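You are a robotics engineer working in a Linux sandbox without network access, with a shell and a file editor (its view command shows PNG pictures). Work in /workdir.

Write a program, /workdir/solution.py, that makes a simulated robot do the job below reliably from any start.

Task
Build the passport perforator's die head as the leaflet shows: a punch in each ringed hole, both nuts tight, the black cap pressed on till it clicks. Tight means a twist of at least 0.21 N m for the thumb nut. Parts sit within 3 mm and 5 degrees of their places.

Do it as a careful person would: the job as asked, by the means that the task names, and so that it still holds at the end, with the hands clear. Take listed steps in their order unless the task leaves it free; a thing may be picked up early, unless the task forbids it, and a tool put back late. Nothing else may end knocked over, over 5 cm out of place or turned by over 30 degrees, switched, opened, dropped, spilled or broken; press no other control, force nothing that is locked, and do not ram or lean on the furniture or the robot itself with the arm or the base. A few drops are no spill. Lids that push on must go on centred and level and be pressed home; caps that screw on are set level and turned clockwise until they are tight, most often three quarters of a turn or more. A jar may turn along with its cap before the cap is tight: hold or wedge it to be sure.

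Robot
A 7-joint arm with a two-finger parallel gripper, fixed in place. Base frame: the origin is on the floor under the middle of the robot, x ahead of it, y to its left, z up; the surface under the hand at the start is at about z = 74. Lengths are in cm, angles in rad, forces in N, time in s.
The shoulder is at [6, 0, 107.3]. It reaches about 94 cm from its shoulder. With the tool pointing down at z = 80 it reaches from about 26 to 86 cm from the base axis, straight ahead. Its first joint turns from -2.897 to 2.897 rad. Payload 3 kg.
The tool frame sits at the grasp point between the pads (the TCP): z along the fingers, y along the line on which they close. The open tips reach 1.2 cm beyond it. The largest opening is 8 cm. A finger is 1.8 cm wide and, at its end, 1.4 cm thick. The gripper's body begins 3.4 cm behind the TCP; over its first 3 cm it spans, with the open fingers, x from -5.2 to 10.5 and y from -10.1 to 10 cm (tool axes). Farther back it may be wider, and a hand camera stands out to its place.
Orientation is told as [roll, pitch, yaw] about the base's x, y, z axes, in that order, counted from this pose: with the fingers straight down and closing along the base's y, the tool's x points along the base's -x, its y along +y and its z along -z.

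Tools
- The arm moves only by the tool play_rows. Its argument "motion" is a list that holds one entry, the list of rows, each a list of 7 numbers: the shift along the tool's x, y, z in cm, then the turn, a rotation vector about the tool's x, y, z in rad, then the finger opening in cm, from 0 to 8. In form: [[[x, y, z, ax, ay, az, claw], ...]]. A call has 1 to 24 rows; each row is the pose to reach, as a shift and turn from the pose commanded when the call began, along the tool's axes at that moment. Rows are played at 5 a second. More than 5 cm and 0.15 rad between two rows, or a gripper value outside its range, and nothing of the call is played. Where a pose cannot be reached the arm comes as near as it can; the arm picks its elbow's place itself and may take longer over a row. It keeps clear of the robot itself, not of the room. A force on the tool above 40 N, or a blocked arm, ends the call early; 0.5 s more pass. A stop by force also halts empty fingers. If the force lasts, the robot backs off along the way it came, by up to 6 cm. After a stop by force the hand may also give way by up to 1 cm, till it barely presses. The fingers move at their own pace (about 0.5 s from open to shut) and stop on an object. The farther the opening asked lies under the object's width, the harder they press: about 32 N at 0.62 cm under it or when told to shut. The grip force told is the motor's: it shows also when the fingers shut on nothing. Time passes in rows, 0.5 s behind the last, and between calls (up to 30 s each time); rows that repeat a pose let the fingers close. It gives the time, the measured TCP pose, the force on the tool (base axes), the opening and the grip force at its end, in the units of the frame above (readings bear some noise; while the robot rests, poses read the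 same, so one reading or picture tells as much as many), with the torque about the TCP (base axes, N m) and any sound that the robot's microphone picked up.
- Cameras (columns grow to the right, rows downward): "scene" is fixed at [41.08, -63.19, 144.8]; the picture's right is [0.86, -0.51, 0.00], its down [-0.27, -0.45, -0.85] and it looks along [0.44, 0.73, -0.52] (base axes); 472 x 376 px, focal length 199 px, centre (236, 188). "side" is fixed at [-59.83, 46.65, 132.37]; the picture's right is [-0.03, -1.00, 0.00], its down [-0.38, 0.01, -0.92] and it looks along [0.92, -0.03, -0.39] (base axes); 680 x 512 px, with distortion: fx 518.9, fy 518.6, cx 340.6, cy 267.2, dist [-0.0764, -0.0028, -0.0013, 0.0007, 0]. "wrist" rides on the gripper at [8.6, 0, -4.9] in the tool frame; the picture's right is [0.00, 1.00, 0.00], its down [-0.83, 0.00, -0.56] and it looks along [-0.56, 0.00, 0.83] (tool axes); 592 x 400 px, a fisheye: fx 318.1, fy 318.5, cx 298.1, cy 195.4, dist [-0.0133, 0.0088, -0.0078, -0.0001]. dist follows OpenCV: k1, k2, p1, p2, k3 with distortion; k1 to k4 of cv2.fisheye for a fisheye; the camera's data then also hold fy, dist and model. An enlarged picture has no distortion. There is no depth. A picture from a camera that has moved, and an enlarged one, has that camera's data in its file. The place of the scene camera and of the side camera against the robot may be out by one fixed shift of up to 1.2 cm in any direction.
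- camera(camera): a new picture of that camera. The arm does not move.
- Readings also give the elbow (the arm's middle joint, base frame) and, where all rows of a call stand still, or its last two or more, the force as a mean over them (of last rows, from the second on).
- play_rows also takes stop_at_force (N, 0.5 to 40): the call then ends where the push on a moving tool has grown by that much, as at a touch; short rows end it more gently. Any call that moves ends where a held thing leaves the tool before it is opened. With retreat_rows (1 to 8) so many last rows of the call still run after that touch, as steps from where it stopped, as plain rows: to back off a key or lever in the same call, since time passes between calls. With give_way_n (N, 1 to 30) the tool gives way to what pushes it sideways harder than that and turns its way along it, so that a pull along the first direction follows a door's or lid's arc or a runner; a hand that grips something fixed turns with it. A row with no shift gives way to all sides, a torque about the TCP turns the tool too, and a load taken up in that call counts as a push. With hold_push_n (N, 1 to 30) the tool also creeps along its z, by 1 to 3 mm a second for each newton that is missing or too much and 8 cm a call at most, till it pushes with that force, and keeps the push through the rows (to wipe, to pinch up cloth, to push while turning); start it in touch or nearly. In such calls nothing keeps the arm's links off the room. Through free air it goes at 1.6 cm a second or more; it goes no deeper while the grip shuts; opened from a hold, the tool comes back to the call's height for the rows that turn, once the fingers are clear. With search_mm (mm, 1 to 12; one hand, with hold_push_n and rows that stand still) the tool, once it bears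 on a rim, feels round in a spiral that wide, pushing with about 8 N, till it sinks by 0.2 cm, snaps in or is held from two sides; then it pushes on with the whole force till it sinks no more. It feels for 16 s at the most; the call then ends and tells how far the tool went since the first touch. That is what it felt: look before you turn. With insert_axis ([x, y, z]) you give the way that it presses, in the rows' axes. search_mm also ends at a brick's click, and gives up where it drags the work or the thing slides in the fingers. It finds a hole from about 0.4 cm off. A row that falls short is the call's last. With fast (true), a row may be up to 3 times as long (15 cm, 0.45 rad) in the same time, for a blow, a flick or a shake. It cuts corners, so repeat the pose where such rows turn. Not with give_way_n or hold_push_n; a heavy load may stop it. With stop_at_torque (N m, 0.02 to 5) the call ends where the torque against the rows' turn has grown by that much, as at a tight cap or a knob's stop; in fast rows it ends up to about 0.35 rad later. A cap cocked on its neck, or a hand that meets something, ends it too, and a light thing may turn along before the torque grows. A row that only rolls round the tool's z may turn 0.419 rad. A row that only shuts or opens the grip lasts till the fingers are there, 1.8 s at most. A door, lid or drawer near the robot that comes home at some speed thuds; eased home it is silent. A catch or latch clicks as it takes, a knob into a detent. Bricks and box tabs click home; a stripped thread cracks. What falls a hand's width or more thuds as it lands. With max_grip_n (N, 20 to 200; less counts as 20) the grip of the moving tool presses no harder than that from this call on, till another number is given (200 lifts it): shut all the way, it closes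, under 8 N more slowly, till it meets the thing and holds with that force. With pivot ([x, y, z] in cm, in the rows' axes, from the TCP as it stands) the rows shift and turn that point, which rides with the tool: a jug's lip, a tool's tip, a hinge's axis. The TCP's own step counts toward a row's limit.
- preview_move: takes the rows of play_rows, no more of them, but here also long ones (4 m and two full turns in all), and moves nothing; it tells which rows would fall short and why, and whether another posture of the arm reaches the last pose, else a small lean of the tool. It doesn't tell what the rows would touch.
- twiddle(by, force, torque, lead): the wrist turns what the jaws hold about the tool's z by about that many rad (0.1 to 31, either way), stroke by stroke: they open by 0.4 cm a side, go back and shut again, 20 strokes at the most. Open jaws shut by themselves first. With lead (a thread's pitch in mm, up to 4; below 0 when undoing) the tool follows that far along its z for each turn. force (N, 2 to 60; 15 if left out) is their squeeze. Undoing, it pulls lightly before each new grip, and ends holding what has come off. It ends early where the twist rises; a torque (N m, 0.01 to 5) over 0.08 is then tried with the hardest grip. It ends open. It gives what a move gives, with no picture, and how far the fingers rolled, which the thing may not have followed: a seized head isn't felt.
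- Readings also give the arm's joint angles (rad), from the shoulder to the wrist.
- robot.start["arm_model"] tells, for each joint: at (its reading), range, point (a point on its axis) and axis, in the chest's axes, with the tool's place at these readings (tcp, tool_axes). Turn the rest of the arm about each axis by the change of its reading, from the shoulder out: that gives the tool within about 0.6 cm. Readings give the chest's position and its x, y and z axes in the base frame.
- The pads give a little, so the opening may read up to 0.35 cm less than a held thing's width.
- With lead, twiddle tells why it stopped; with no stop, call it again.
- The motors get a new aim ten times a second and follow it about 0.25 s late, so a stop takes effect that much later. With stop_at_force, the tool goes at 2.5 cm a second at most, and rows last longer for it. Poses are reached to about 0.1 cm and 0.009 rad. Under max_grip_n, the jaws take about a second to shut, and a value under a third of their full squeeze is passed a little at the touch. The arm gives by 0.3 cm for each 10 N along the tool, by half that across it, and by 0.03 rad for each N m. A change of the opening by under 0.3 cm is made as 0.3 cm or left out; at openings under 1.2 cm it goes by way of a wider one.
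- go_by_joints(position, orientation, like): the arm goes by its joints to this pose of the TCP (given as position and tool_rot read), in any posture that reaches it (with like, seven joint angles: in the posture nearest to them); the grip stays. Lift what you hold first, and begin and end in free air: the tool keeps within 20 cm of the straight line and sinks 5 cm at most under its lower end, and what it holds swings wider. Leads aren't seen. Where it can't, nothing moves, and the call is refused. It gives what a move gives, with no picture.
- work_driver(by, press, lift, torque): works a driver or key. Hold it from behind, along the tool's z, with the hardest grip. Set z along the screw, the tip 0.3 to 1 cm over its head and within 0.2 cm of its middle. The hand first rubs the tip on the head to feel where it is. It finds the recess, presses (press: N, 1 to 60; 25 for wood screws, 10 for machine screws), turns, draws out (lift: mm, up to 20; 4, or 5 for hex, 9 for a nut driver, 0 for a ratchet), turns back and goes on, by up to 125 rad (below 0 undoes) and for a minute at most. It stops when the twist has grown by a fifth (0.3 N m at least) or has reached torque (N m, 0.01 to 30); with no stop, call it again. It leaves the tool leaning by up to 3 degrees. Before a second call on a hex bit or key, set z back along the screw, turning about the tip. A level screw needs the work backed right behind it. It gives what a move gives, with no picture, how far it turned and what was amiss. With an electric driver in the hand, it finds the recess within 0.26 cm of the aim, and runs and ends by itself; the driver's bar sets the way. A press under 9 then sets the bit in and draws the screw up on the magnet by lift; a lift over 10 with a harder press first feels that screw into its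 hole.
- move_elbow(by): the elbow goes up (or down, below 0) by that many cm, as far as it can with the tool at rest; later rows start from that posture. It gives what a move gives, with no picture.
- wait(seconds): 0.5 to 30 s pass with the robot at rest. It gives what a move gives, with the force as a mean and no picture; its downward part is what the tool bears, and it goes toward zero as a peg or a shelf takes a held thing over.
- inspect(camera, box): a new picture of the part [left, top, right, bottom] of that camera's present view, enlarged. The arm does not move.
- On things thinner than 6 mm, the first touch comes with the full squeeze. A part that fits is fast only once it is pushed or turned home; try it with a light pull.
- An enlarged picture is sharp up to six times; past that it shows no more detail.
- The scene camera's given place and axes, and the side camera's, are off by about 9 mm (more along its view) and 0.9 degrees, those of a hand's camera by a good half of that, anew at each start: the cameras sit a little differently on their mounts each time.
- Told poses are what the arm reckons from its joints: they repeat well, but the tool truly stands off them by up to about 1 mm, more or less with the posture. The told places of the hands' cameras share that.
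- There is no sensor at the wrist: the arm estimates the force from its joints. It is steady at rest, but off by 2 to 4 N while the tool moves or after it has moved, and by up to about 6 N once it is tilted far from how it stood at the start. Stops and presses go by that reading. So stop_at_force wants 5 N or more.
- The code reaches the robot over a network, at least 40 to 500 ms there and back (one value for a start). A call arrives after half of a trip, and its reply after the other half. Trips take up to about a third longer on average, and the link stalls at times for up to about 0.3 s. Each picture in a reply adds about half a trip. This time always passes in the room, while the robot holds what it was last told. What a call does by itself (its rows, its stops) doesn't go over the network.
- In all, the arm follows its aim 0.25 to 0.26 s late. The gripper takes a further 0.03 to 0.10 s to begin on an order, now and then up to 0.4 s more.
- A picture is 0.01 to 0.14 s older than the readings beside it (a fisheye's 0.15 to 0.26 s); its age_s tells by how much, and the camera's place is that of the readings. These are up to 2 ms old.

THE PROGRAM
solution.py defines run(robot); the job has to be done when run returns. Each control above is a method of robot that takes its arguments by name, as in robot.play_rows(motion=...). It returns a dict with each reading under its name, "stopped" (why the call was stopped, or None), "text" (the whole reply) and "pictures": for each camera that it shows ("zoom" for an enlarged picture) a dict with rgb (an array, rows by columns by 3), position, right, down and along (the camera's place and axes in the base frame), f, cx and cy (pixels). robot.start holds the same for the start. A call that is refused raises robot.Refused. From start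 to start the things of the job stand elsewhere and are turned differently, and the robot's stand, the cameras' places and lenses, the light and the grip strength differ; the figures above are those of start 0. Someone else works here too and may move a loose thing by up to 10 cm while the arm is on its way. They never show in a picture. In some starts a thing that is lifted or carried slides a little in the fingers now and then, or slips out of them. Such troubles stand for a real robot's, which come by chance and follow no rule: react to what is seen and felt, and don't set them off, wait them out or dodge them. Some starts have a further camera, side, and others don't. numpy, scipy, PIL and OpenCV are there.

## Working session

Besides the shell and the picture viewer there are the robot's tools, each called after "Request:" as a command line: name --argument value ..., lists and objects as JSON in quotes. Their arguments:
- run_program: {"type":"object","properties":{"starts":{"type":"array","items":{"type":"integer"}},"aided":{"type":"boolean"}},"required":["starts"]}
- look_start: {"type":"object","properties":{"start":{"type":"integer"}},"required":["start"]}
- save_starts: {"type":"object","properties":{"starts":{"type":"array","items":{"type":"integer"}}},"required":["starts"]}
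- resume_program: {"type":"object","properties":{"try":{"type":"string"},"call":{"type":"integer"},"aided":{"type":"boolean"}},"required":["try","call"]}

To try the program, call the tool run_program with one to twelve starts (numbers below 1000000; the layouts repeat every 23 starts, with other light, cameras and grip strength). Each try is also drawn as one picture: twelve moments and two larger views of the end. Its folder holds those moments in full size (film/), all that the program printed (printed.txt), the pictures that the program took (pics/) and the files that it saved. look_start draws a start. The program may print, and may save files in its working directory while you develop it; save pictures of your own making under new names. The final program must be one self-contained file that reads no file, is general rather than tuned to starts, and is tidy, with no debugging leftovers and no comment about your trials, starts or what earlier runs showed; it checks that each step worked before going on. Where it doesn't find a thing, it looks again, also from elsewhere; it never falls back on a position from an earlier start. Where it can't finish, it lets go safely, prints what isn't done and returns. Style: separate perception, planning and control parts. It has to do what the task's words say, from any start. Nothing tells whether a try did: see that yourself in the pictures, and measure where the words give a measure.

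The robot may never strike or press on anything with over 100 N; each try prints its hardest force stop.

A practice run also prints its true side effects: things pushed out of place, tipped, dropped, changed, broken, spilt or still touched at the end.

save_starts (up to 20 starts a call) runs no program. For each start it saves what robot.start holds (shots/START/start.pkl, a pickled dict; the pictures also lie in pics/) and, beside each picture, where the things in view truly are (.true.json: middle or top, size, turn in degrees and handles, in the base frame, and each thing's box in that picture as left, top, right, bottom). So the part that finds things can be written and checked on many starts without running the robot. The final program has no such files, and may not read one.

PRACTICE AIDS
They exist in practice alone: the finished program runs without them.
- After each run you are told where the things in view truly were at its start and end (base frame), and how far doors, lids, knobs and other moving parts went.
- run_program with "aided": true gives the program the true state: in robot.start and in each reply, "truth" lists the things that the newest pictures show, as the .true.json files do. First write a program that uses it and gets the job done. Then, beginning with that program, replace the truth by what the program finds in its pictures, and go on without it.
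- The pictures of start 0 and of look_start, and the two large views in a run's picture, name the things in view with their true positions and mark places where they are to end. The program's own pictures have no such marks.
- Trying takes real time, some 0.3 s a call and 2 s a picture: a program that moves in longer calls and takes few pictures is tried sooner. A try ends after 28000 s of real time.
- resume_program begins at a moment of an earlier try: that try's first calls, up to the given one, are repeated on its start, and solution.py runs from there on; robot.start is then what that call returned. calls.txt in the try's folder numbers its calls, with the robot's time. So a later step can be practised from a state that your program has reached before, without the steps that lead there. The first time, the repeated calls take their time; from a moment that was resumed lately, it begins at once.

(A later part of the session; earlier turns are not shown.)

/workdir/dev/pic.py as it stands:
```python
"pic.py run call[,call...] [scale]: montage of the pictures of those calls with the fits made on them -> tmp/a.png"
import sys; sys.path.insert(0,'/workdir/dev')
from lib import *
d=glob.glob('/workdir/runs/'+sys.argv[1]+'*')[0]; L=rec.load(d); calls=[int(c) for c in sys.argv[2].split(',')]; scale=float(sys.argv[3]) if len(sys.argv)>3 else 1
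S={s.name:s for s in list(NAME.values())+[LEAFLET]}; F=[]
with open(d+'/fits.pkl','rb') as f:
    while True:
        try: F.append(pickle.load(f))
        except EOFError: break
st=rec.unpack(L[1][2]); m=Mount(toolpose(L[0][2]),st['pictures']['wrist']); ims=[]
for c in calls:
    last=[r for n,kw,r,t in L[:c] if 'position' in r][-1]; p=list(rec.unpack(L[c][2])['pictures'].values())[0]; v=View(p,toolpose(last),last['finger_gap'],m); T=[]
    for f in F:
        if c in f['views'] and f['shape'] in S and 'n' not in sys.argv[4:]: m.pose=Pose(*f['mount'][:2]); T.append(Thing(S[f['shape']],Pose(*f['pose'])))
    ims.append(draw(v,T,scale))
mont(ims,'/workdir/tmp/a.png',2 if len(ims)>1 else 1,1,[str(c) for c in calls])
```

```bash
cd /workdir && cat src/35_fit.py src/60_arm.py
```

```text
def edge_field(rgb):
    """For each pixel, how clearly an edge runs there: the doubled angle's cosine and sine."""
    smooth = cv2.GaussianBlur(rgb.astype(np.float32), (0, 0), 0.7)
    dx, dy = (cv2.Sobel(smooth, -1, *order, scale=1 / 8) for order in ((1, 0), (0, 1)))
    total = np.ones((1, 3), np.float32)
    xx, yy, xy = (cv2.transform(product, total) for product in (dx * dx, dy * dy, dx * dy))
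    level = 2 * cv2.GaussianBlur(xx + yy, (0, 0), 2.0) + 12.0
    return cv2.merge([(xx - yy) / level, 2 * xy / level])


def sample(image, pixels, method=cv2.INTER_LINEAR):
    """The image's values at a table of pixels."""
    return cv2.remap(image, pixels.astype(np.float32), None, method)


class Sighting:
    """A thing's edges as one view would show them, less what the hand and other things hide."""

    def __init__(self, view, shape, pose, others):
        self.view, self.shape, self.pose = view, shape, pose
        self.others = [other for other in others if other.pose.distance(pose) < other.shape.radius + shape.radius + 12]
        eye = view.camera.p
        points, ways = shape.outline(pose.inverse()(eye))
        world = pose(points)
        seen = self.shows(world)
        self.share = seen.mean()
        self.points = points[seen]
        self.pixels = view.pixels(world[seen])
        self.along = unit(view.pixels(pose(self.points + 0.01 * ways[seen])) - self.pixels)
        self.across = np.c_[-self.along[:, 1], self.along[:, 0]]
        self.scale = view.lens.focal[0] / np.linalg.norm(pose(UP * shape.height / 2) - eye)

    def shows(self, points):
        hidden = [other.hides(points, self.view.camera.p) for other in self.others]
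        return self.view.shows(points) & ~np.any(hidden, axis=0)

    def colours(self, points):
        """The picture's colours at those of the points that show."""
        columns, rows = np.rint(self.view.pixels(points[self.shows(points)])).astype(int).T
        return self.view.rgb[rows, columns] * self.view.mount.balance

    def agreement(self, shifts, turns, blur):
        """For each nudge of the pose, the summed edge response; edges are smeared by blur (cm)."""
        back = self.view.camera.inverse()
        arms = (self.points @ self.pose.R.T) @ (back.R @ turns).transpose(0, 2, 1)
        pixels = self.view.lens.pixels(arms + back(self.pose.p + shifts)[:, None])
        low = np.clip(self.pixels.min(0) - 4 * blur * self.scale - 12, 0, None).astype(int)
        high = (self.pixels.max(0) + 4 * blur * self.scale + 12).astype(int)
        shrink = max(1, int(blur * self.scale / 1.5))
        crop = self.view.rgb[low[1]:high[1], low[0]:high[0]]
        crop = cv2.resize(crop, None, fx=1 / shrink, fy=1 / shrink, interpolation=cv2.INTER_AREA)
        smear = max(0.5, blur * self.scale / shrink)
        field = cv2.GaussianBlur(edge_field(crop), (0, 0), smear) * np.hypot(1, smear / 0.9)
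        found = sample(field, (pixels - low + 0.5) / shrink - 0.5)
        x, y = self.across.T
        return np.minimum(found[..., 0] * (x * x - y * y) + found[..., 1] * (2 * x * y), 1).sum(1)

    def nearest_edges(self, reach):
        """For each point, whether the picture has an edge within reach (cm), and its pixel."""
        span = max(2.5, reach * self.scale)
        steps = np.arange(-np.ceil(span) - 3, np.ceil(span) + 3.1, 0.5)
        across = self.pixels[:, None] + steps[:, None] * self.across[:, None]
        profile = sum(sample(self.view.rgb, across + k * self.along[:, None], cv2.INTER_CUBIC).astype(np.float32)
                      for k in (-1.5, -0.5, 0.5, 1.5)) / 4
        slope = np.linalg.norm(gaussian_filter1d(profile, 1.9, axis=1, order=1), axis=2) * 2
        before, here, after = slope[:, :-2], slope[:, 1:-1], slope[:, 2:]
        peaks = (here >= before) & (here > after) & (here > 2)
        merit = peaks * np.sqrt(here) * np.exp(-1.4 * (steps[1:-1] / span) ** 2)
        best = np.arange(len(merit)), merit.argmax(1)
        bend = np.minimum(before[best] - 2 * here[best] + after[best], -1e-6)
        offsets = steps[1:-1][best[1]] + 0.25 * (before[best] - after[best]) / bend
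        return merit[best] > 0, self.pixels + offsets[:, None] * self.across

    def equations(self, reach):
        """A row for each edge found: how its miss grows with nudges of the thing and the mount, and the miss."""
        found, edges = self.nearest_edges(reach)
        camera = self.view.camera
        local = camera.inverse()(self.pose(self.points))
        moved = np.array([self.view.lens.pixels(local + 1e-3 * axis) for axis in np.eye(3)])
        pull = ((moved - self.pixels) * self.across).sum(2).T / 1e-3
        push = pull @ camera.R.T
        misses = ((self.pixels - edges) * self.across).sum(1)
        rows = np.c_[push, np.cross(self.points @ self.pose.R.T, push), -pull, np.cross(pull, local), misses]
        return rows[found] / (0.3 + 0.25 * reach * self.scale)


def robust_step(slopes, misses, start):
    """The step that shrinks most misses and keeps start + step small."""
    step = np.zeros(len(start))
    for _ in range(4):
        weights = 0.25 / (1 + (misses + slopes @ step) ** 2)
        weighted = slopes.T * weights
        step = -np.linalg.solve(weighted @ slopes + np.eye(len(start)), weighted @ misses + start)
    return step


class Matcher:
    """Fits a shape to views.

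    A doubt is six spreads: shifts and turns along the given axes, about a pivot that lies by
    the given offset from the thing's origin.
    """

    def __init__(self, shape, views, others=(), axes=np.eye(3), pivot=np.zeros(3)):
        self.shape, self.views, self.others = shape, views, others
        self.axes = np.kron(np.eye(2), axes)
        self.axes[:3, 3:] = np.cross(pivot, axes.T).T

    def sightings(self, pose):
        """The best few sightings of the shape in a pose."""
        middle, radius = pose(UP * self.shape.height / 2), self.shape.radius
        near = [view for view in self.views
                if view.lens.covers(view.pixels(middle), -radius * view.lens.focal[0] / view.camera.distance(pose))]
        found = [Sighting(view, self.shape, pose, self.others) for view in near]
        found = sorted((s for s in found if len(s.points) > 7), key=lambda s: -s.scale * s.share)
        return found[:7]

    def evidence(self, pose):
        """How many outline points the views bear out, and how many they should show."""
        sightings = self.sightings(pose)
        found = sum(s.agreement(np.zeros((1, 3)), np.eye(3)[None], 0.03)[0] for s in sightings)
        return found, sum(len(s.points) for s in sightings) + 5

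    def best(self, poses):
        """The pose that accounts for most edges, earlier ones first, and its support, from about 0 to 1."""
        found, expected = np.array([self.evidence(pose) for pose in poses]).T
        k = np.argmax(found - 0.3 * expected - 0.01 * expected.max() * np.arange(len(poses)))
        return poses[k], found[k] / expected[k]

    def paint(self, pose):
        """How much of the thing's body shows in its colour."""
        colours = np.vstack([np.zeros((0, 3))] + [s.colours(pose(self.shape.core)) for s in self.sightings(pose)])
        return self.shape.paint(colours).sum() / (len(colours) + 5) if self.shape.paint else 1.0

    def search(self, pose, doubt, tries=400):
        """The best pose within a few doubts: rounds of ever closer random nudges."""
        random = np.random.default_rng(0)
        doubt = np.array(doubt, float)
        lever = max(self.shape.radius, self.shape.height / 2)
        size = max(doubt[:3].max(), lever * doubt[3:].max() / 2)
        best, share = np.zeros((1, 6)), 1.0
        while share * size > 0.05:
            centre = pose.nudged(self.axes @ best[0])
            sightings = self.sightings(centre)
            scattered = best[np.arange(tries) % len(best)] + random.normal(size=(tries, 6)) * doubt * share
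            nudges = np.clip(np.vstack([best, scattered]), -3 * doubt, 3 * doubt)
            relative = (nudges - best[0]) @ self.axes.T
            turns = Rotation.from_rotvec(relative[:, 3:]).as_matrix()
            blur = 0.45 * share * size + 0.03
            score = sum((s.agreement(relative[:, :3], turns, blur) for s in sightings), np.zeros(len(nudges)))
            best = nudges[np.argsort(-score, kind="stable")[:12]]
            share *= 0.62
        return pose.nudged(self.axes @ best[0])

    def equations(self, pose, reach):
        return np.vstack([np.zeros((0, 13))] + [s.equations(reach) for s in self.sightings(pose)])

    def refine(self, pose, doubt, reaches=(0.15, 0.08, 0.04), start=None):
        """The pose that lays the outline on the nearest edges; the doubt counts from the given pose."""
        basis = self.axes * np.array(doubt, float)
        nudge = np.zeros(6)
        if start is not None:
            nudge = np.linalg.pinv(basis) @ np.r_[start.p - pose.p, turn_vector(start.R @ pose.R.T)]
        for reach in reaches:
            rows = self.equations(pose.nudged(basis @ nudge), reach)
            nudge += robust_step(rows[:, :6] @ basis, rows[:, 12], nudge)
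        return pose.nudged(basis @ nudge)

    def fit(self, pose, doubt):
        """The fitted pose and its support; a standing punch may turn out to be the other way up."""
        poses = [self.refine(pose, doubt, start=start) for start in (pose, self.search(pose, doubt))]
        if self.shape is PUNCH and abs(pose.R[2, 2]) > 0.7:
            poses += [turned_over(fitted, PUNCH) for fitted in poses]
        return self.best(poses)
# =====================================================================================
# Control
# =====================================================================================


class Mishap(Exception):
    """A step didn't work; it may be tried again after a look round the place, if one is given."""

    def __init__(self, reason, place=None):
        super().__init__(reason)
        self.place = place


class Arm:
    """Moves the hand through poses given in the base frame."""

    ROWS_PER_CALL = 24

    def __init__(self, robot):
        self.robot, self.claw, self.sounds, self.load = robot, 8.0, [], None
        self.read(robot.start)
        self.aim = self.pose

    def read(self, reply):
        self.pose = Pose(reply["position"], Rotation.from_euler("xyz", reply["tool_rot"]).as_matrix() @ FINGERS_DOWN)
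        self.gap, self.joints, self.stopped = reply["finger_gap"], reply["joint angles"], reply.get("stopped")
        self.short = "out of reach" in reply.get("text", "")
        self.sounds += [line for line in reply.get("text", "").splitlines() if line.startswith("heard")]

    def lost_load(self):
        return self.load is not None and (self.gap < self.load.width / 2 or "left the tool" in (self.stopped or ""))

    def play(self, path, claw=None, **options):
        """Goes through the poses; False if the arm was stopped or fell short."""
        self.claw = self.claw if claw is None else claw
        for first in range(0, len(path), self.ROWS_PER_CALL):
            poses = path[first:first + self.ROWS_PER_CALL]
            steps = [self.aim.inverse() @ pose for pose in poses]
            rows = [np.r_[step.p, turn_vector(step.R), self.claw].tolist() for step in steps]
            self.read(self.robot.play_rows(motion=[rows], **options))
            if self.stopped or self.short:
                self.aim = self.pose
                if self.lost_load():
                    raise Mishap(f"the {self.load.thing.shape.name} slipped out of the fingers")
                return False
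            self.aim = poses[-1]
        self.aim = self.aim.toward(self.pose, 0.5)
        return True

    def swing(self, pose, joints):
        """Goes by the joints to a pose in free air, in the given posture; False if there is no way."""
        angles = Rotation.from_matrix(pose.R @ FINGERS_DOWN).as_euler("xyz").tolist()
        try:
            self.read(self.robot.go_by_joints(position=pose.p.tolist(), orientation=angles, like=joints.tolist()))
        except self.robot.Refused:
            return False
        self.aim = self.pose
        if self.stopped:
            raise Mishap(f"the arm was stopped ({self.stopped})")
        return True

    def move(self, pose, claw=None):
        """Goes straight to a pose in free air and comes to rest there."""
        if not self.play(straight(self.aim, pose) + [pose], claw):
            raise Mishap(f"the arm was stopped ({self.stopped or 'out of reach'})")

    def feel(self, pose, step=0.4, force=7.0):
        """Goes toward a pose, slowly at last, till it is there or touches something; tells how far short it is."""
        near = pose.toward(self.aim, min(1, 0.45 / (pose.distance(self.aim) + 1e-6)))
        self.play(straight(self.aim, near, step) + straight(near, pose, min(step, 0.12)), stop_at_force=force)
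        return self.pose.distance(pose)

    def descend(self, pose, step=0.4):
        """Feels down to a pose; False if something is in the way. As the force reading wavers, it tries twice."""
        if self.feel(pose, step) < 0.3:
            return True
        self.move(self.aim.raised(0.4))
        return self.feel(pose, step) < 0.3

    def line_up(self, pose):
        """Comes down the last bit to a pose, as exactly as the joints allow."""
        self.move(pose.raised(0.5))
        for height in (0.25, 0.1, 0.0):
            if height < 0.25 and np.linalg.norm((self.pose.p - pose.p)[:2]) < 0.04 and self.pose.angle(pose) < 0.007:
                break
            self.move(pose.raised(height))

    def wiggle(self, reach):
        """Circles ever wider under a light push, to slip off a rim."""
        middle = self.aim.raised(-0.15)
        path = [middle.nudged([reach * s * np.cos(16 * s), reach * s * np.sin(16 * s), 0, 0, 0, 0.01 * np.sin(25 * s)])
                for s in np.linspace(0.05, 1, 20)]
        self.play(path + [middle], stop_at_force=25)

    def wipe(self, shift, push):
        """Presses down on what is under the fingers and goes along by the shift."""
        path = [self.aim] * 3 + straight(self.aim, self.aim.shifted(shift), 0.25)
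        self.play(path, hold_push_n=push, insert_axis=(-UP @ self.aim.R).tolist())
        self.aim = self.pose

    def set_fingers(self, claw):
        self.play([self.aim], claw)

    def twiddle(self, **options):
        self.read(self.robot.twiddle(**options))
        self.aim, self.claw = self.pose, self.gap


class Eye:
    """Takes views with the wrist camera."""

    def __init__(self, robot, arm):
        self.robot, self.arm = robot, arm
        self.mount = Mount(arm.pose, robot.camera(camera="wrist")["pictures"]["wrist"])

    def situation(self):
        return self.arm.pose, self.arm.gap, self.mount, self.arm.load

    def view(self):
        return View(self.robot.camera(camera="wrist")["pictures"]["wrist"], *self.situation())

    def close_up(self, centre, radius):
        """An enlarged view of a place."""
        lens = self.mount.lens
        local = (self.arm.pose @ self.mount.pose).inverse()(centre)
        half = np.clip(radius / np.linalg.norm(local) * lens.focal[0], 50, 190)
        middle = np.clip(lens.pixels(local), half, lens.size - half)
        box = [int(side) for side in (*(middle - half), *(middle + half))]
        picture = self.robot.inspect(camera="wrist", box=box)["pictures"]["zoom"]
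        return View(picture, *self.situation())
```

```bash
cd /workdir && export OMP_NUM_THREADS=1 OPENBLAS_NUM_THREADS=1 && timeout 200 python dev/pic.py 043_start75 266,276,278,281,283,285 1 n; echo ok
```

```text
ok
```

View /workdir/tmp/a.png

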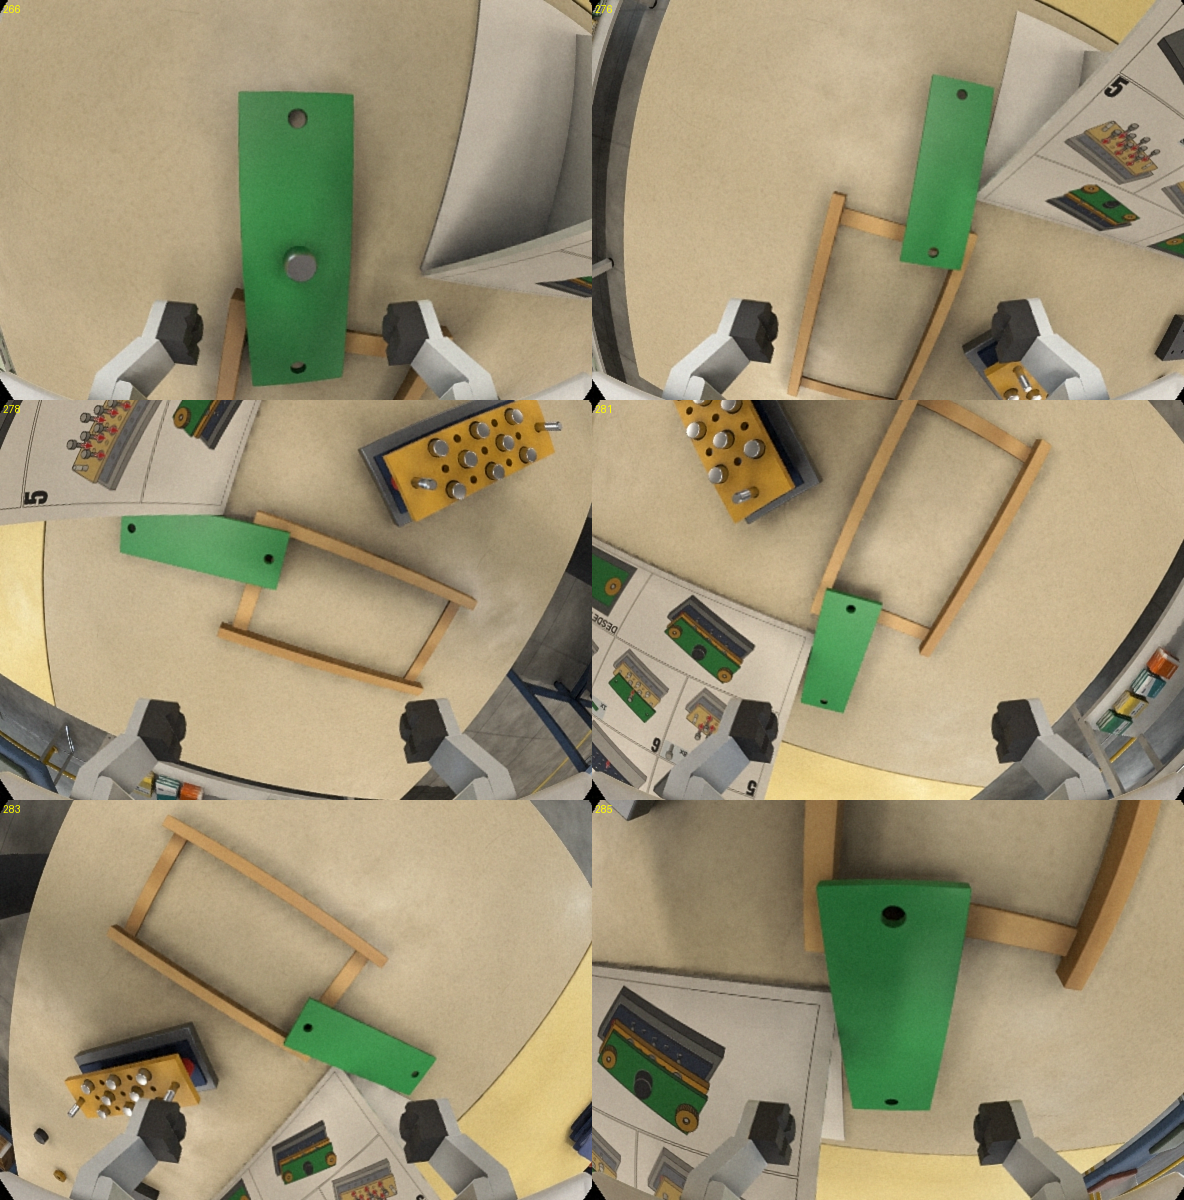

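```bash
cd /workdir && cat dev/lib.py tmp/p8.py dev/corpus.py; cat src/50_kinematics.py; ls dev tmp/*.py | tr '\n' ' '
```

```text
"dev: the program's modules plus helpers"
import sys,glob,time,pickle; sys.path.insert(0,'/workdir/dev')
from data import *
for _f in sorted(glob.glob('/workdir/src/[1-9]*.py')): exec(compile(open(_f).read(),_f,'exec'))
np.set_printoptions(precision=3,suppress=True,linewidth=200)
def toolpose(r): return Pose(r['position'],Rotation.from_euler('xyz',r['tool_rot']).as_matrix()@FINGERS_DOWN)
def survey(s,cal=True):
    st,S,T=shots(rundir(s)); m=Mount(toolpose(st),st['pictures']['wrist']); V=[View(p,toolpose(r),r['finger_gap'],m) for p,r in S]; spots=None
    if cal:
        f='/workdir/tmp/cal%d.pkl'%s
        try: p,R,spots=pickle.load(open(f,'rb')); m.pose=Pose(p,R)
        except FileNotFoundError: spots=calibrate(m,V[:24]); pickle.dump((m.pose.p,m.pose.R,spots),open(f,'wb'))
    return st,V,T,m,spots
NAME={'die shoe':SHOE,'die plate':DIE_PLATE,'punch holder':HOLDER,'backing plate':BACKING_PLATE,'die punch':PUNCH,'urethane spring':SPRING,'thumb nut':NUT,'strike cap':CAP,'punch block':BLOCK,'die plate rest':REST}
def err(t,T):
    mid=t.pose(UP*(4.5 if t.shape is SHOE else t.shape.height/2)); c=[mid-x['centre'] for x in T if NAME.get(x['name']) is t.shape]
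    return min(c,key=np.linalg.norm) if c else None
def dump_things(L): return [(t.shape.name,t.pose.p,t.pose.R) for t in L]
def load_things(L):
    S={s.name:s for s in list(NAME.values())+[LEAFLET]}; return [Thing(S[n],Pose(p,R)) for n,p,R in L]
def scene(s):
    st,V,T,m,spots=survey(s); L,p,R,b=pickle.load(open('/workdir/tmp/scene%d.pkl'%s,'rb')); m.pose=Pose(p,R); m.balance=b
    return st,V,T,m,load_things(L)
def draw(view,things,scale=2,box=None,col=(255,0,255)):
    im=cv2.resize(view.rgb,None,fx=scale,fy=scale,interpolation=cv2.INTER_CUBIC)
    for t in things:
        S=Sighting(view,t.shape,t.pose,[o for o in things if o is not t])
        for u in (S.pixels+.5)*scale-.5: cv2.circle(im,(int(u[0]*16),int(u[1]*16)),12,col,-1,cv2.LINE_AA,4)
    if box is not None:
        c,h=box; u=((view.pixels(np.array(c,float))+.5)*scale).astype(int); h=int(h*scale); im=cv2.copyMakeBorder(im,h,h,h,h,cv2.BORDER_CONSTANT)[max(0,u[1]):u[1]+2*h,max(0,u[0]):u[0]+2*h]
    return Image.fromarray(im)
def best_view(V,c):
    c=np.array(c,float); return min((v for v in V if v.lens.covers(v.pixels(c),60) and v.shows(c[None])[0]),key=lambda v:np.linalg.norm(v.camera.p-c))
"off-centre distance of the plates' nominal grasps: p8.py factor starts"
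import sys; sys.path.insert(0,'/workdir/dev')
from lib import *
f=float(sys.argv[1])
if f: exec(open('/workdir/src/55_plan.py').read().replace('0.12 * along ** 2','%f * along ** 2'%f))
for s in [int(a) for a in sys.argv[2:]]:
    st,V,T,m,K=scene(s); k=Kinematics(st); fixed=[]; here=k.from_polar(60,k.bearing(K[0].pose.p),104,-3,.4); out=[]; t0=time.time()
    for seat in SEATS[:13]:
        base=next(t for t in K if t.shape is seat.base); th=next(t for t in K if t.shape is seat.shape and t not in fixed)
        if seat.shape in PLATES:
            P=Planner(k,[t for t in K if t is not th],here)
            g,c=P.grasp(th,lambda L:P.placing(L,alike(seat.pose(base),seat.shape,12),seat.entry,seat.drop)[1])
            if g is None: out.append('NOGRASP')
            else:
                L=Load(th,g.tool.inverse()@th.pose,g.width); pl,_=P.placing(L,alike(seat.pose(base),seat.shape),seat.entry,seat.drop); q=th.pose.inverse()@g.tool
                out.append('%s w%.1f off%4.1f p%5.2f c%4.1f d%.1f room%.2f/%.2f'%(seat.shape.name[:3],g.width,abs(q((0,0,.9))[0]),hand_angles(q.R)[1],c,pl.drop,P.clearance(g.tool,g.width+1,.8),P.clearance((pl.goal@L.grip.inverse()).raised(pl.drop),g.width+1,.8)))
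        th.pose=seat.pose(base); fixed.append(th)
    print('%2d %2.0fs'%(s,time.time()-t0),*out,sep=' | ',flush=True)
"revise states of earlier tries as offline cases"
from lib import *
_L={}
def log(run):
    if run not in _L: _L.clear(); _L[run]=rec.load('/workdir/runs/'+run)
    return _L[run]
def states(run,kind='revise'): return [s for s in rec.load('/workdir/runs/'+run,'states.pkl') if s['kind']==kind]
def rebuild(run,S):
    L=log(run); m=Mount(toolpose(L[0][2]),rec.unpack(L[1][2])['pictures']['wrist']); m.pose=Pose(*S['mount'][:2]); m.balance=S['mount'][2]
    sc=Scene(); sc.things=load_things(S['things']); sc.seated=[sc.things[i] for i in S['seated']]; sc.table=TableTop.__new__(TableTop); vars(sc.table).update(S['table'])
    if 'cloud' not in S['table']:
        g=np.stack(np.meshgrid(*[np.arange(a,b,.4) for a,b in zip(sc.table.low,sc.table.high)]),-1).reshape(-1,2); g=g[(g@sc.table.outline[:,:2].T+sc.table.outline[:,2]).max(1)<0]; g=np.vstack([g[ConvexHull(g).vertices],g[::11]]); sc.table.cloud=np.c_[g,np.full(len(g),TABLE)]
    load=None
    if S['load']: t,p,R,w=S['load']; load=Load(load_things([t])[0],Pose(p,R),w); sc.held=[load.thing]
    V=[]; T=[]
    for c in S.get('views',[]):
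        last=[r for n,kw,r,t in L[:c] if 'position' in r][-1]; V.append(View(list(rec.unpack(L[c][2])['pictures'].values())[0],toolpose(last),last['finger_gap'],m,load))
        for x in L[c][2].get('truth') or []:
            if not any(y['name']==x['name'] and np.linalg.norm(np.subtract(y['centre'],x['centre']))<.3 for y in T): T.append(x)
    return sc,V,T,m
def unknown(sc,T):
    "true things that the scene doesn't have"
    return [x for x in T if x['name'] in NAME and NAME[x['name']] is not SHOE and not any(np.linalg.norm(t.middle-x['centre'])<.6 for t in sc.all(NAME[x['name']]))]
# =====================================================================================
# Planning
# =====================================================================================


class Kinematics:
    """What the arm can reach, and paths that keep its last joint in range."""

    ELBOW_BEND = 0.62
    JOINT_MARGIN = 0.12

    def __init__(self, start):
        model = start["arm_model"]
        chest = Pose(start["chest position"], np.array(start["chest axes"]).T)
        self.zero = np.array(model["at"])
        self.points = chest(model["point"])
        self.axes = unit(np.array(model["axis"]) @ chest.R.T)
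        tool_axes = Rotation.from_matrix(np.array(model["tool_axes"]).T).as_matrix()
        self.tool = chest @ Pose(model["tcp"], tool_axes)
        self.low, self.high = np.array(model["range"]).T + [[self.JOINT_MARGIN], [-self.JOINT_MARGIN]]
        self.low[3] = self.ELBOW_BEND
        self.mid_spin = (self.low[6] + self.high[6]) / 2
        self.wrist = self.tool.inverse()(self.points[5])
        self.span = np.linalg.norm(self.forward(self.low)[1][5] - self.points[1])

    def forward(self, joints):
        """The tool's pose, and each joint's place and axis."""
        R, shift = np.eye(3), np.zeros(3)
        points, axes = [], []
        for point, axis, angle in zip(self.points, self.axes, joints - self.zero):
            points.append(R @ point + shift)
            axes.append(R @ axis)
            R = R @ turn(axis * angle)
            shift = points[-1] - R @ point
        return Pose(shift, R) @ self.tool, np.array(points), np.array(axes)

    def solve(self, pose):
        """Joint angles that reach the pose with the elbow up, or None."""
        x, y, z = pose.inverse()(self.points[1])
        if np.hypot(np.hypot(x, y) - np.hypot(*self.wrist[:2]), z - self.wrist[2]) > self.span + 0.05:
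            return None
        radius, bearing, _, spin = self.polar(pose)[:4]
        joints = np.clip([bearing, radius / 50 - 0.8, 0, 3.6 - radius / 32, 0, 1.1, spin], self.low, self.high)
        ease = np.array([1, 1, 0.1, 1, 1, 1, 1])
        for _ in range(40):
            tool, points, axes = self.forward(joints)
            error = np.r_[(pose.p - tool.p) / 30, cv2.Rodrigues(pose.R @ tool.R.T)[0].ravel()]
            if np.linalg.norm(error) < 1e-3:
                return joints if abs(joints[2]) < 0.9 else None
            jacobian = np.vstack([np.cross(axes, tool.p - points).T / 30, axes.T])
            free = ease.copy()
            for _ in range(2):
                weighted = jacobian * free
                step = weighted.T @ np.linalg.solve(weighted @ jacobian.T + 1e-3 * np.eye(6), error)
                free[((joints <= self.low) & (step < 0)) | ((joints >= self.high) & (step > 0))] = 0
            if np.abs(step).max() < 2e-4:
                break
            joints = np.clip(joints + step * min(1, 0.4 / np.abs(step).max()), self.low, self.high)
        return None

    def bearing(self, point):
        return np.arctan2(point[1] - self.points[0, 1], point[0] - self.points[0, 0])

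    def spin(self, pose):
        """About the last joint's angle."""
        return wrap(self.bearing(pose.p) - hand_yaw(pose.R), self.mid_spin)

    def polar(self, pose):
        """Radius, bearing, height, spin, pitch and roll."""
        radius = np.linalg.norm(pose.p[:2] - self.points[0, :2])
        return np.array([radius, self.bearing(pose.p), pose.p[2], self.spin(pose), *hand_angles(pose.R)[1:]])

    def from_polar(self, radius, bearing, height, spin, pitch=0.0, roll=0.0):
        x, y = self.points[0, :2] + radius * np.array([np.cos(bearing), np.sin(bearing)])
        return Pose((x, y, height), hand_axes(bearing - spin, pitch, roll))

    def sweep(self, start, end):
        """Poses from start (left out) to end, swinging round the shoulder."""
        a, b = self.polar(start), self.polar(end)
        length = np.linalg.norm((b - a)[:3] * [1, max(a[0], b[0]), 1])
        angle = abs((b - a)[1] - (b - a)[3]) + np.linalg.norm((b - a)[4:])
        count = int(max(length / 4.0, angle / 0.135)) + 1
        return [self.from_polar(*(a + (b - a) * k / count)) for k in range(1, count + 1)]


def straight(start, end, step=2.5):
    """Poses from start (left out) to end on a line, at most a step apart."""
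    count = int(max(start.distance(end) / step, start.angle(end) / 0.135)) + 1
    return [start.toward(end, k / count) for k in range(1, count + 1)]


tmp/c1.py tmp/c10.py tmp/c11.py tmp/c2.py tmp/c3.py tmp/c4.py tmp/c5.py tmp/c6.py tmp/c7.py tmp/c8.py tmp/c9.py tmp/collect.py tmp/e1.py tmp/e10.py tmp/e2.py tmp/e3.py tmp/e4.py tmp/e5.py tmp/e6.py tmp/e7.py tmp/e8.py tmp/e9.py tmp/f1.py tmp/f2.py tmp/f3.py tmp/f4.py tmp/g1.py tmp/g2.py tmp/g3.py tmp/h1.py tmp/lay.py tmp/m1.py tmp/mont.py tmp/p1.py tmp/p1o.py tmp/p2.py tmp/p3.py tmp/p4.py tmp/p5.py tmp/p6.py tmp/p7.py tmp/p8.py tmp/p9.py tmp/q.py tmp/r1.py tmp/r2.py tmp/r3.py tmp/r4.py tmp/r5.py tmp/s1.py tmp/s2.py tmp/s3.py tmp/solution_022.py tmp/solution_036dev.py tmp/solution_040_clean.py tmp/t1.py tmp/t10.py tmp/t11.py tmp/t12.py tmp/t13.py tmp/t14.py tmp/t15.py tmp/t16.py tmp/t17.py tmp/t18.py tmp/t2.py tmp/t3.py tmp/t4.py tmp/t5.py tmp/t6.py tmp/t7.py tmp/t8.py tmp/t9.py tmp/tidy1.py tmp/u1.py tmp/u2.py tmp/u3.py tmp/u4.py tmp/u5.py tmp/u6.py tmp/v1.py tmp/v2.py tmp/v3.py tmp/v4.py tmp/w1.py tmp/w2.py tmp/w3.py  dev: __pycache__ build.sh calls.py cfg.json corpus.py data.py ed.py lib.py m0.py pic.py pics.py rec.py slips.py stops.py sum.sh tr.sh wrap.py x1.py xlib.py 
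```

```bash
cd /workdir && head -118 dev/wrap.py | cut -c1-260
```

```text
# ---------------- dev wrapper (not part of the final program) ----------------
import sys as _sys, time as _time, traceback as _tb, pickle as _pk, json as _js, os as _os
_sys.path.insert(0,'/workdir/dev')
import rec as _rec
np.set_printoptions(precision=2,suppress=True,linewidth=250)
cv2.setNumThreads(1)
_C=_js.load(open('/workdir/dev/cfg.json')); _C={**_C,**_C.get(_os.getcwd().split('start')[-1],{})}; _rng=np.random.default_rng(abs(hash(_os.getcwd()))%2**31)
_T=open('trace.txt','w'); _S={'r':None,'t':0,'depth':0,'fits':open('fits.pkl','wb'),'states':open('states.pkl','wb'),'drop':None,'prints':0,'drops':0}
_N={'stack':'die shoe','punch':'die punch','spring':'urethane spring','cap':'strike cap','plate rest':'die plate rest'}
_SH={s.name:s for s in (SHOE,BLOCK,REST,LEAFLET,*PLATES,SPRING,NUT,CAP,PUNCH)}
def _f(x):
    if isinstance(x,Pose): return '%s/%s'%(x.p,np.array(hand_angles(x.R)) if x.R[2,2]<-.3 else turn_vector(x.R))
    if isinstance(x,Thing): return '%s@%s'%(x.shape.name,x.pose.p)+('T%.2f'%x.pose.tilt if x.pose.tilt>.05 else '')
    if isinstance(x,Seat): return '%s%s'%(x.shape.name,np.array(x.place))
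    if isinstance(x,Placing): return 'drop %.2f %s'%(x.drop,_f(x.goal))
    if isinstance(x,Grasp): return 'w%.1f %s'%(x.width,_f(x.tool))
    if isinstance(x,float): return '%.2f'%x
    if isinstance(x,list): return '%dv'%len(x) if x and isinstance(x[0],View) else ''
    if callable(x): return '.'
    return str(x)[:60]
def _log(*a): print('%4d %6.1f'%(_S['r'].n,_S['r'].time),' '*_S['depth'],*a,file=_T,flush=True)
def _wrap(cls,name,pre=True,post=None):
    f=getattr(cls,name)
    def g(self,*a,**k):
        if pre: _log('>',name,*map(_f,a))
        _S['depth']+=1
        try: r=f(self,*a,**k)
        except Mishap as e:
            if not getattr(e,'seen',0): e.seen=1; _log('MISHAP',*e.args)
            raise
        finally: _S['depth']-=1
        if post: post(self,r,*a,**k)
        return r
    setattr(cls,name,g)
def _truth(shape,pose):
    mid=pose(UP*(4.5 if shape.height>8 else shape.height/2))
    c=[mid-x['centre'] for x in (_S['r'].truth or []) if x['name']==_N.get(shape.name,shape.name)]
    return min(c,key=np.linalg.norm) if c else ''
_fit=Matcher.fit
def _fit2(self,pose,doubt):
    p,r=_fit(self,pose,doubt); f=_sys._getframe(1); caller=f.f_code.co_name
    if caller=='<listcomp>': caller=f.f_back.f_code.co_name
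    if caller in('locate','still_there','track_stack','track_load'):
        _log({'still_there':'chk','track_load':'load'}.get(caller,'fit'),self.shape.name,'%.2f'%r,'d',p.p-pose.p,turn_vector(p.R@pose.R.T),'err',_truth(self.shape,p))
        _pk.dump(dict(n=_S['r'].n,caller=caller,shape=self.shape.name,views=[v.n for v in self.views],prior=(pose.p,pose.R),pose=(p.p,p.R),doubt=doubt,axes=self.axes,rating=r,others=[(t.shape.name,t.pose.p,t.pose.R) for t in self.others],mount=(self.views[0].m
    return p,r
Matcher.fit=_fit2
_vi=View.__init__
def _vi2(self,*a): _vi(self,*a); self.n=_S['r'].n
View.__init__=_vi2
def _tt(t): return (t.shape.name,t.pose.p,t.pose.R)
def _dump(kind,**k):
    j=_S['job']; sc=j.scene; m=j.eye.mount; L=j.arm.load
    _pk.dump(dict(k,kind=kind,n=_S['r'].n,things=[_tt(t) for t in sc.things],seated=[sc.things.index(t) for t in sc.seated],table=sc.table and dict(vars(sc.table)),mount=(m.pose.p,m.pose.R,m.balance),
        load=L and (_tt(L.thing),L.grip.p,L.grip.R,L.width),claw=j.arm.claw,aim=(j.arm.aim.p,j.arm.aim.R),middle=j.hand.middle_bearing,step=_S.get('step',0)),_S['states']); _S['states'].flush()
_rv=Scene.revise
def _rv2(self,views,centre,radius):
    _dump('revise',views=[v.n for v in views],centre=centre,radius=radius); old=list(self.things); _rv(self,views,centre,radius)
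    _log('revised: gone',*[_f(t) for t in old if t not in self.things],'| new',*['%s err %s'%(_f(t),_truth(t.shape,t.pose)) for t in self.things if t not in old],'| missing',[s.name for s in self.missing()])
    for s in self.parts_missing(): _log('   truth',[(x['centre'],x['tilt']) for x in (_S['r'].truth or []) if x['name']==_N.get(s.name,s.name) and not any(np.linalg.norm(t.middle-x['centre'])<.6 for t in self.all(s))])
Scene.revise=_rv2
def _scene(self,r,*a,**k): _log('scene',len(self.things),'missing',[s.name for s in self.missing()],*[_f(t) for t in self.things])
def _arm_drop(s,r,thing,*a,**k):
    if r and _rng.random()<_C.get('drop',{}).get(thing.shape.name,0) and _S['drops']<_C.get('most',99) and _S.get('last')!=_S['step']: _S['drop']=_rng.uniform(*_C.get('range',(0,1.2)))
_play=Arm.play
def _play2(self,path,claw=None,**k):
    if _S['drop'] is not None and self.load and _sys._getframe(1).f_code.co_name=='go':
        u,_S['drop']=_S['drop'],None; _S['drops']+=1; _S['last']=_S['step']; n=min(len(path)-1,int(u*len(path))); a=max(0,n-12)
        if a: _play(self,path[:a])
        P=(path+[path[-1]]*4)[a:n+3]; steps=[self.aim.inverse()@p for p in P]
        self.read(self.robot.play_rows(motion=[[np.r_[s.p,turn_vector(s.R),0 if i<n-a else self.load.width+1.2].tolist() for i,s in enumerate(steps)]])); self.aim=self.pose
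        _log('DROP',self.load.thing.shape.name,'u %.2f'%u,_f(path[n])); self.read(self.robot.play_rows(motion=[[[0]*7]])); raise Mishap('dropped on purpose')
    return _play(self,path,claw,**k)
Arm.play=_play2
for _n in('fill','run_down','tighten','press_cap','confirm','insert','strokes','make_room'): _wrap(Job,_n)
_wrap(Scene,'check_top',pre=False,post=lambda s,r,*a:r or _log('EMPTY SEAT'))
_wrap(Job,'sight',post=lambda s,r,*a:_log('=',_f(r),'grip',_f(s.arm.load.grip)))
_wrap(Job,'gauge',pre=False,post=lambda s,r,*a:_log('gauge %.2f'%r))
_wrap(Job,'fetch',pre=False); _wrap(Handler,'pick',post=_arm_drop)
for _n in('take','drag_free','set_aside','recover','look_round','release','search_table','follow_hint'): _wrap(Handler,_n)
_wrap(Handler,'go',pre=False,post=lambda s,r,*a:_log('went',_f(s.arm.pose),'e',s.arm.pose.p-a[0].p,'q',np.array(s.arm.joints)[[2,3,4,6]]))
_wrap(Scene,'survey',pre=False,post=_scene); _wrap(Scene,'find_stack')
_wrap(Arm,'feel',pre=False,post=lambda s,r,*a:_log('feel e',s.pose.p-a[0].p,(s.stopped or '')[:50]))
_wrap(Arm,'line_up',pre=False,post=lambda s,r,*a:_log('lined',s.pose.p-a[0].p,turn_vector(s.pose.R@a[0].R.T)*10))
_wrap(Arm,'swing',pre=False,post=lambda s,r,*a:_log('swung') if _S['r'].n>45 else 0)
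_wrap(Scene,'move_stack',pre=False,post=lambda s,r,*a:_log('stack',a[0].shape.name,a[1].p,'%.3f'%a[1].yaw,'err',_truth(a[0].shape,a[1])))
_wrap(Arm,'wipe',post=lambda s,r,*a:_log('wiped',_f(s.pose),s.stopped)); _wrap(Arm,'wiggle'); _wrap(Arm,'set_fingers',pre=False,post=lambda s,r,*a:_log('fingers',a[0],s.gap))
_wrap(Arm,'twiddle',pre=False,post=lambda s,r,*a,**k:_log('twiddle',s.stopped))
_rc=Handler.recover
def _rc2(self,place): _dump('recover',place=place); _S['drop']=None; return _rc(self,place)
Handler.recover=_rc2
_ps=Job.persist
def _steal(j):
    sc=j.scene; things,seated=list(sc.things),list(sc.seated); p=sc.top(); p=p[_rng.integers(len(p))]; keep=p.pose
    try:
        if j.hand.pick(p,lambda L:0):
            to=j.base(HOLDER).pose((_rng.uniform(-4,4),_rng.uniform(-1,1),0))-keep.p; _S['drop']=None
            j.arm.move(j.arm.aim.shifted((to[0],to[1],-1.6))); j.arm.load=None; j.arm.set_fingers(3.0); j.arm.move(j.arm.aim.raised(5)); _log('DROP stolen punch')
    except Mishap: j.arm.load=None; j.arm.set_fingers(3.0); j.arm.move(j.arm.aim.raised(5)); _log('DROP stolen punch slipped')
    p.pose=keep; sc.things,sc.seated,sc.held=things,seated,[]
def _plant(j,mode):
    global release_tilts
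    h,A,sc=j.hand,j.arm,j.scene; keep=release_tilts; shape={'nut':NUT,'cap':CAP}.get(mode,PUNCH)
    try:
        if mode.startswith('far'):
            shape=PLATES[int(mode[3])]; p=sc.loose(shape)[0]; K=h.kinematics; P=h.planner(p); tk=cKDTree(P.points[:2].T); spots=[]
            for b in h.middle_bearing+np.arange(-1.2,1.2,.03):
                at=lambda r:Pose.level(*K.from_polar(r,b,0,0).p[:2],TABLE,b+np.pi/2+float(mode[4:] or 0))
                o=np.vstack([at(r)(shape.bounds.grown(2).surface(1.5)) for r in (68,76,82,90)])
                if sc.table.inset(o)>0: spots.append((tk.query(o[:,:2])[0].min(),b,at(76)))
            room,b,spot=max(spots,key=lambda s:s[0]); _log('far spot',room,_f(spot)); h.free_spots=lambda *a:[spot]
            try:
                if not h.pick(p,h.stowing_cost(p)): return
                h.set_aside()
            finally: del h.free_spots
            out=turn(b*UP)[:,0]; t=Pose(spot.p-2.0*out+shape.solids[0].high[2]*UP,hand_axes(b+np.pi,.8))@Pose((.9,0,-1.2))
            h.go(t.raised(6),0); A.feel(t.raised(-1),.25); A.wipe(out*14.3,14); A.move(A.aim.raised(6)); _log('DROP far'); h.recover(spot.p+13*out); h.recover(spot.p)
```

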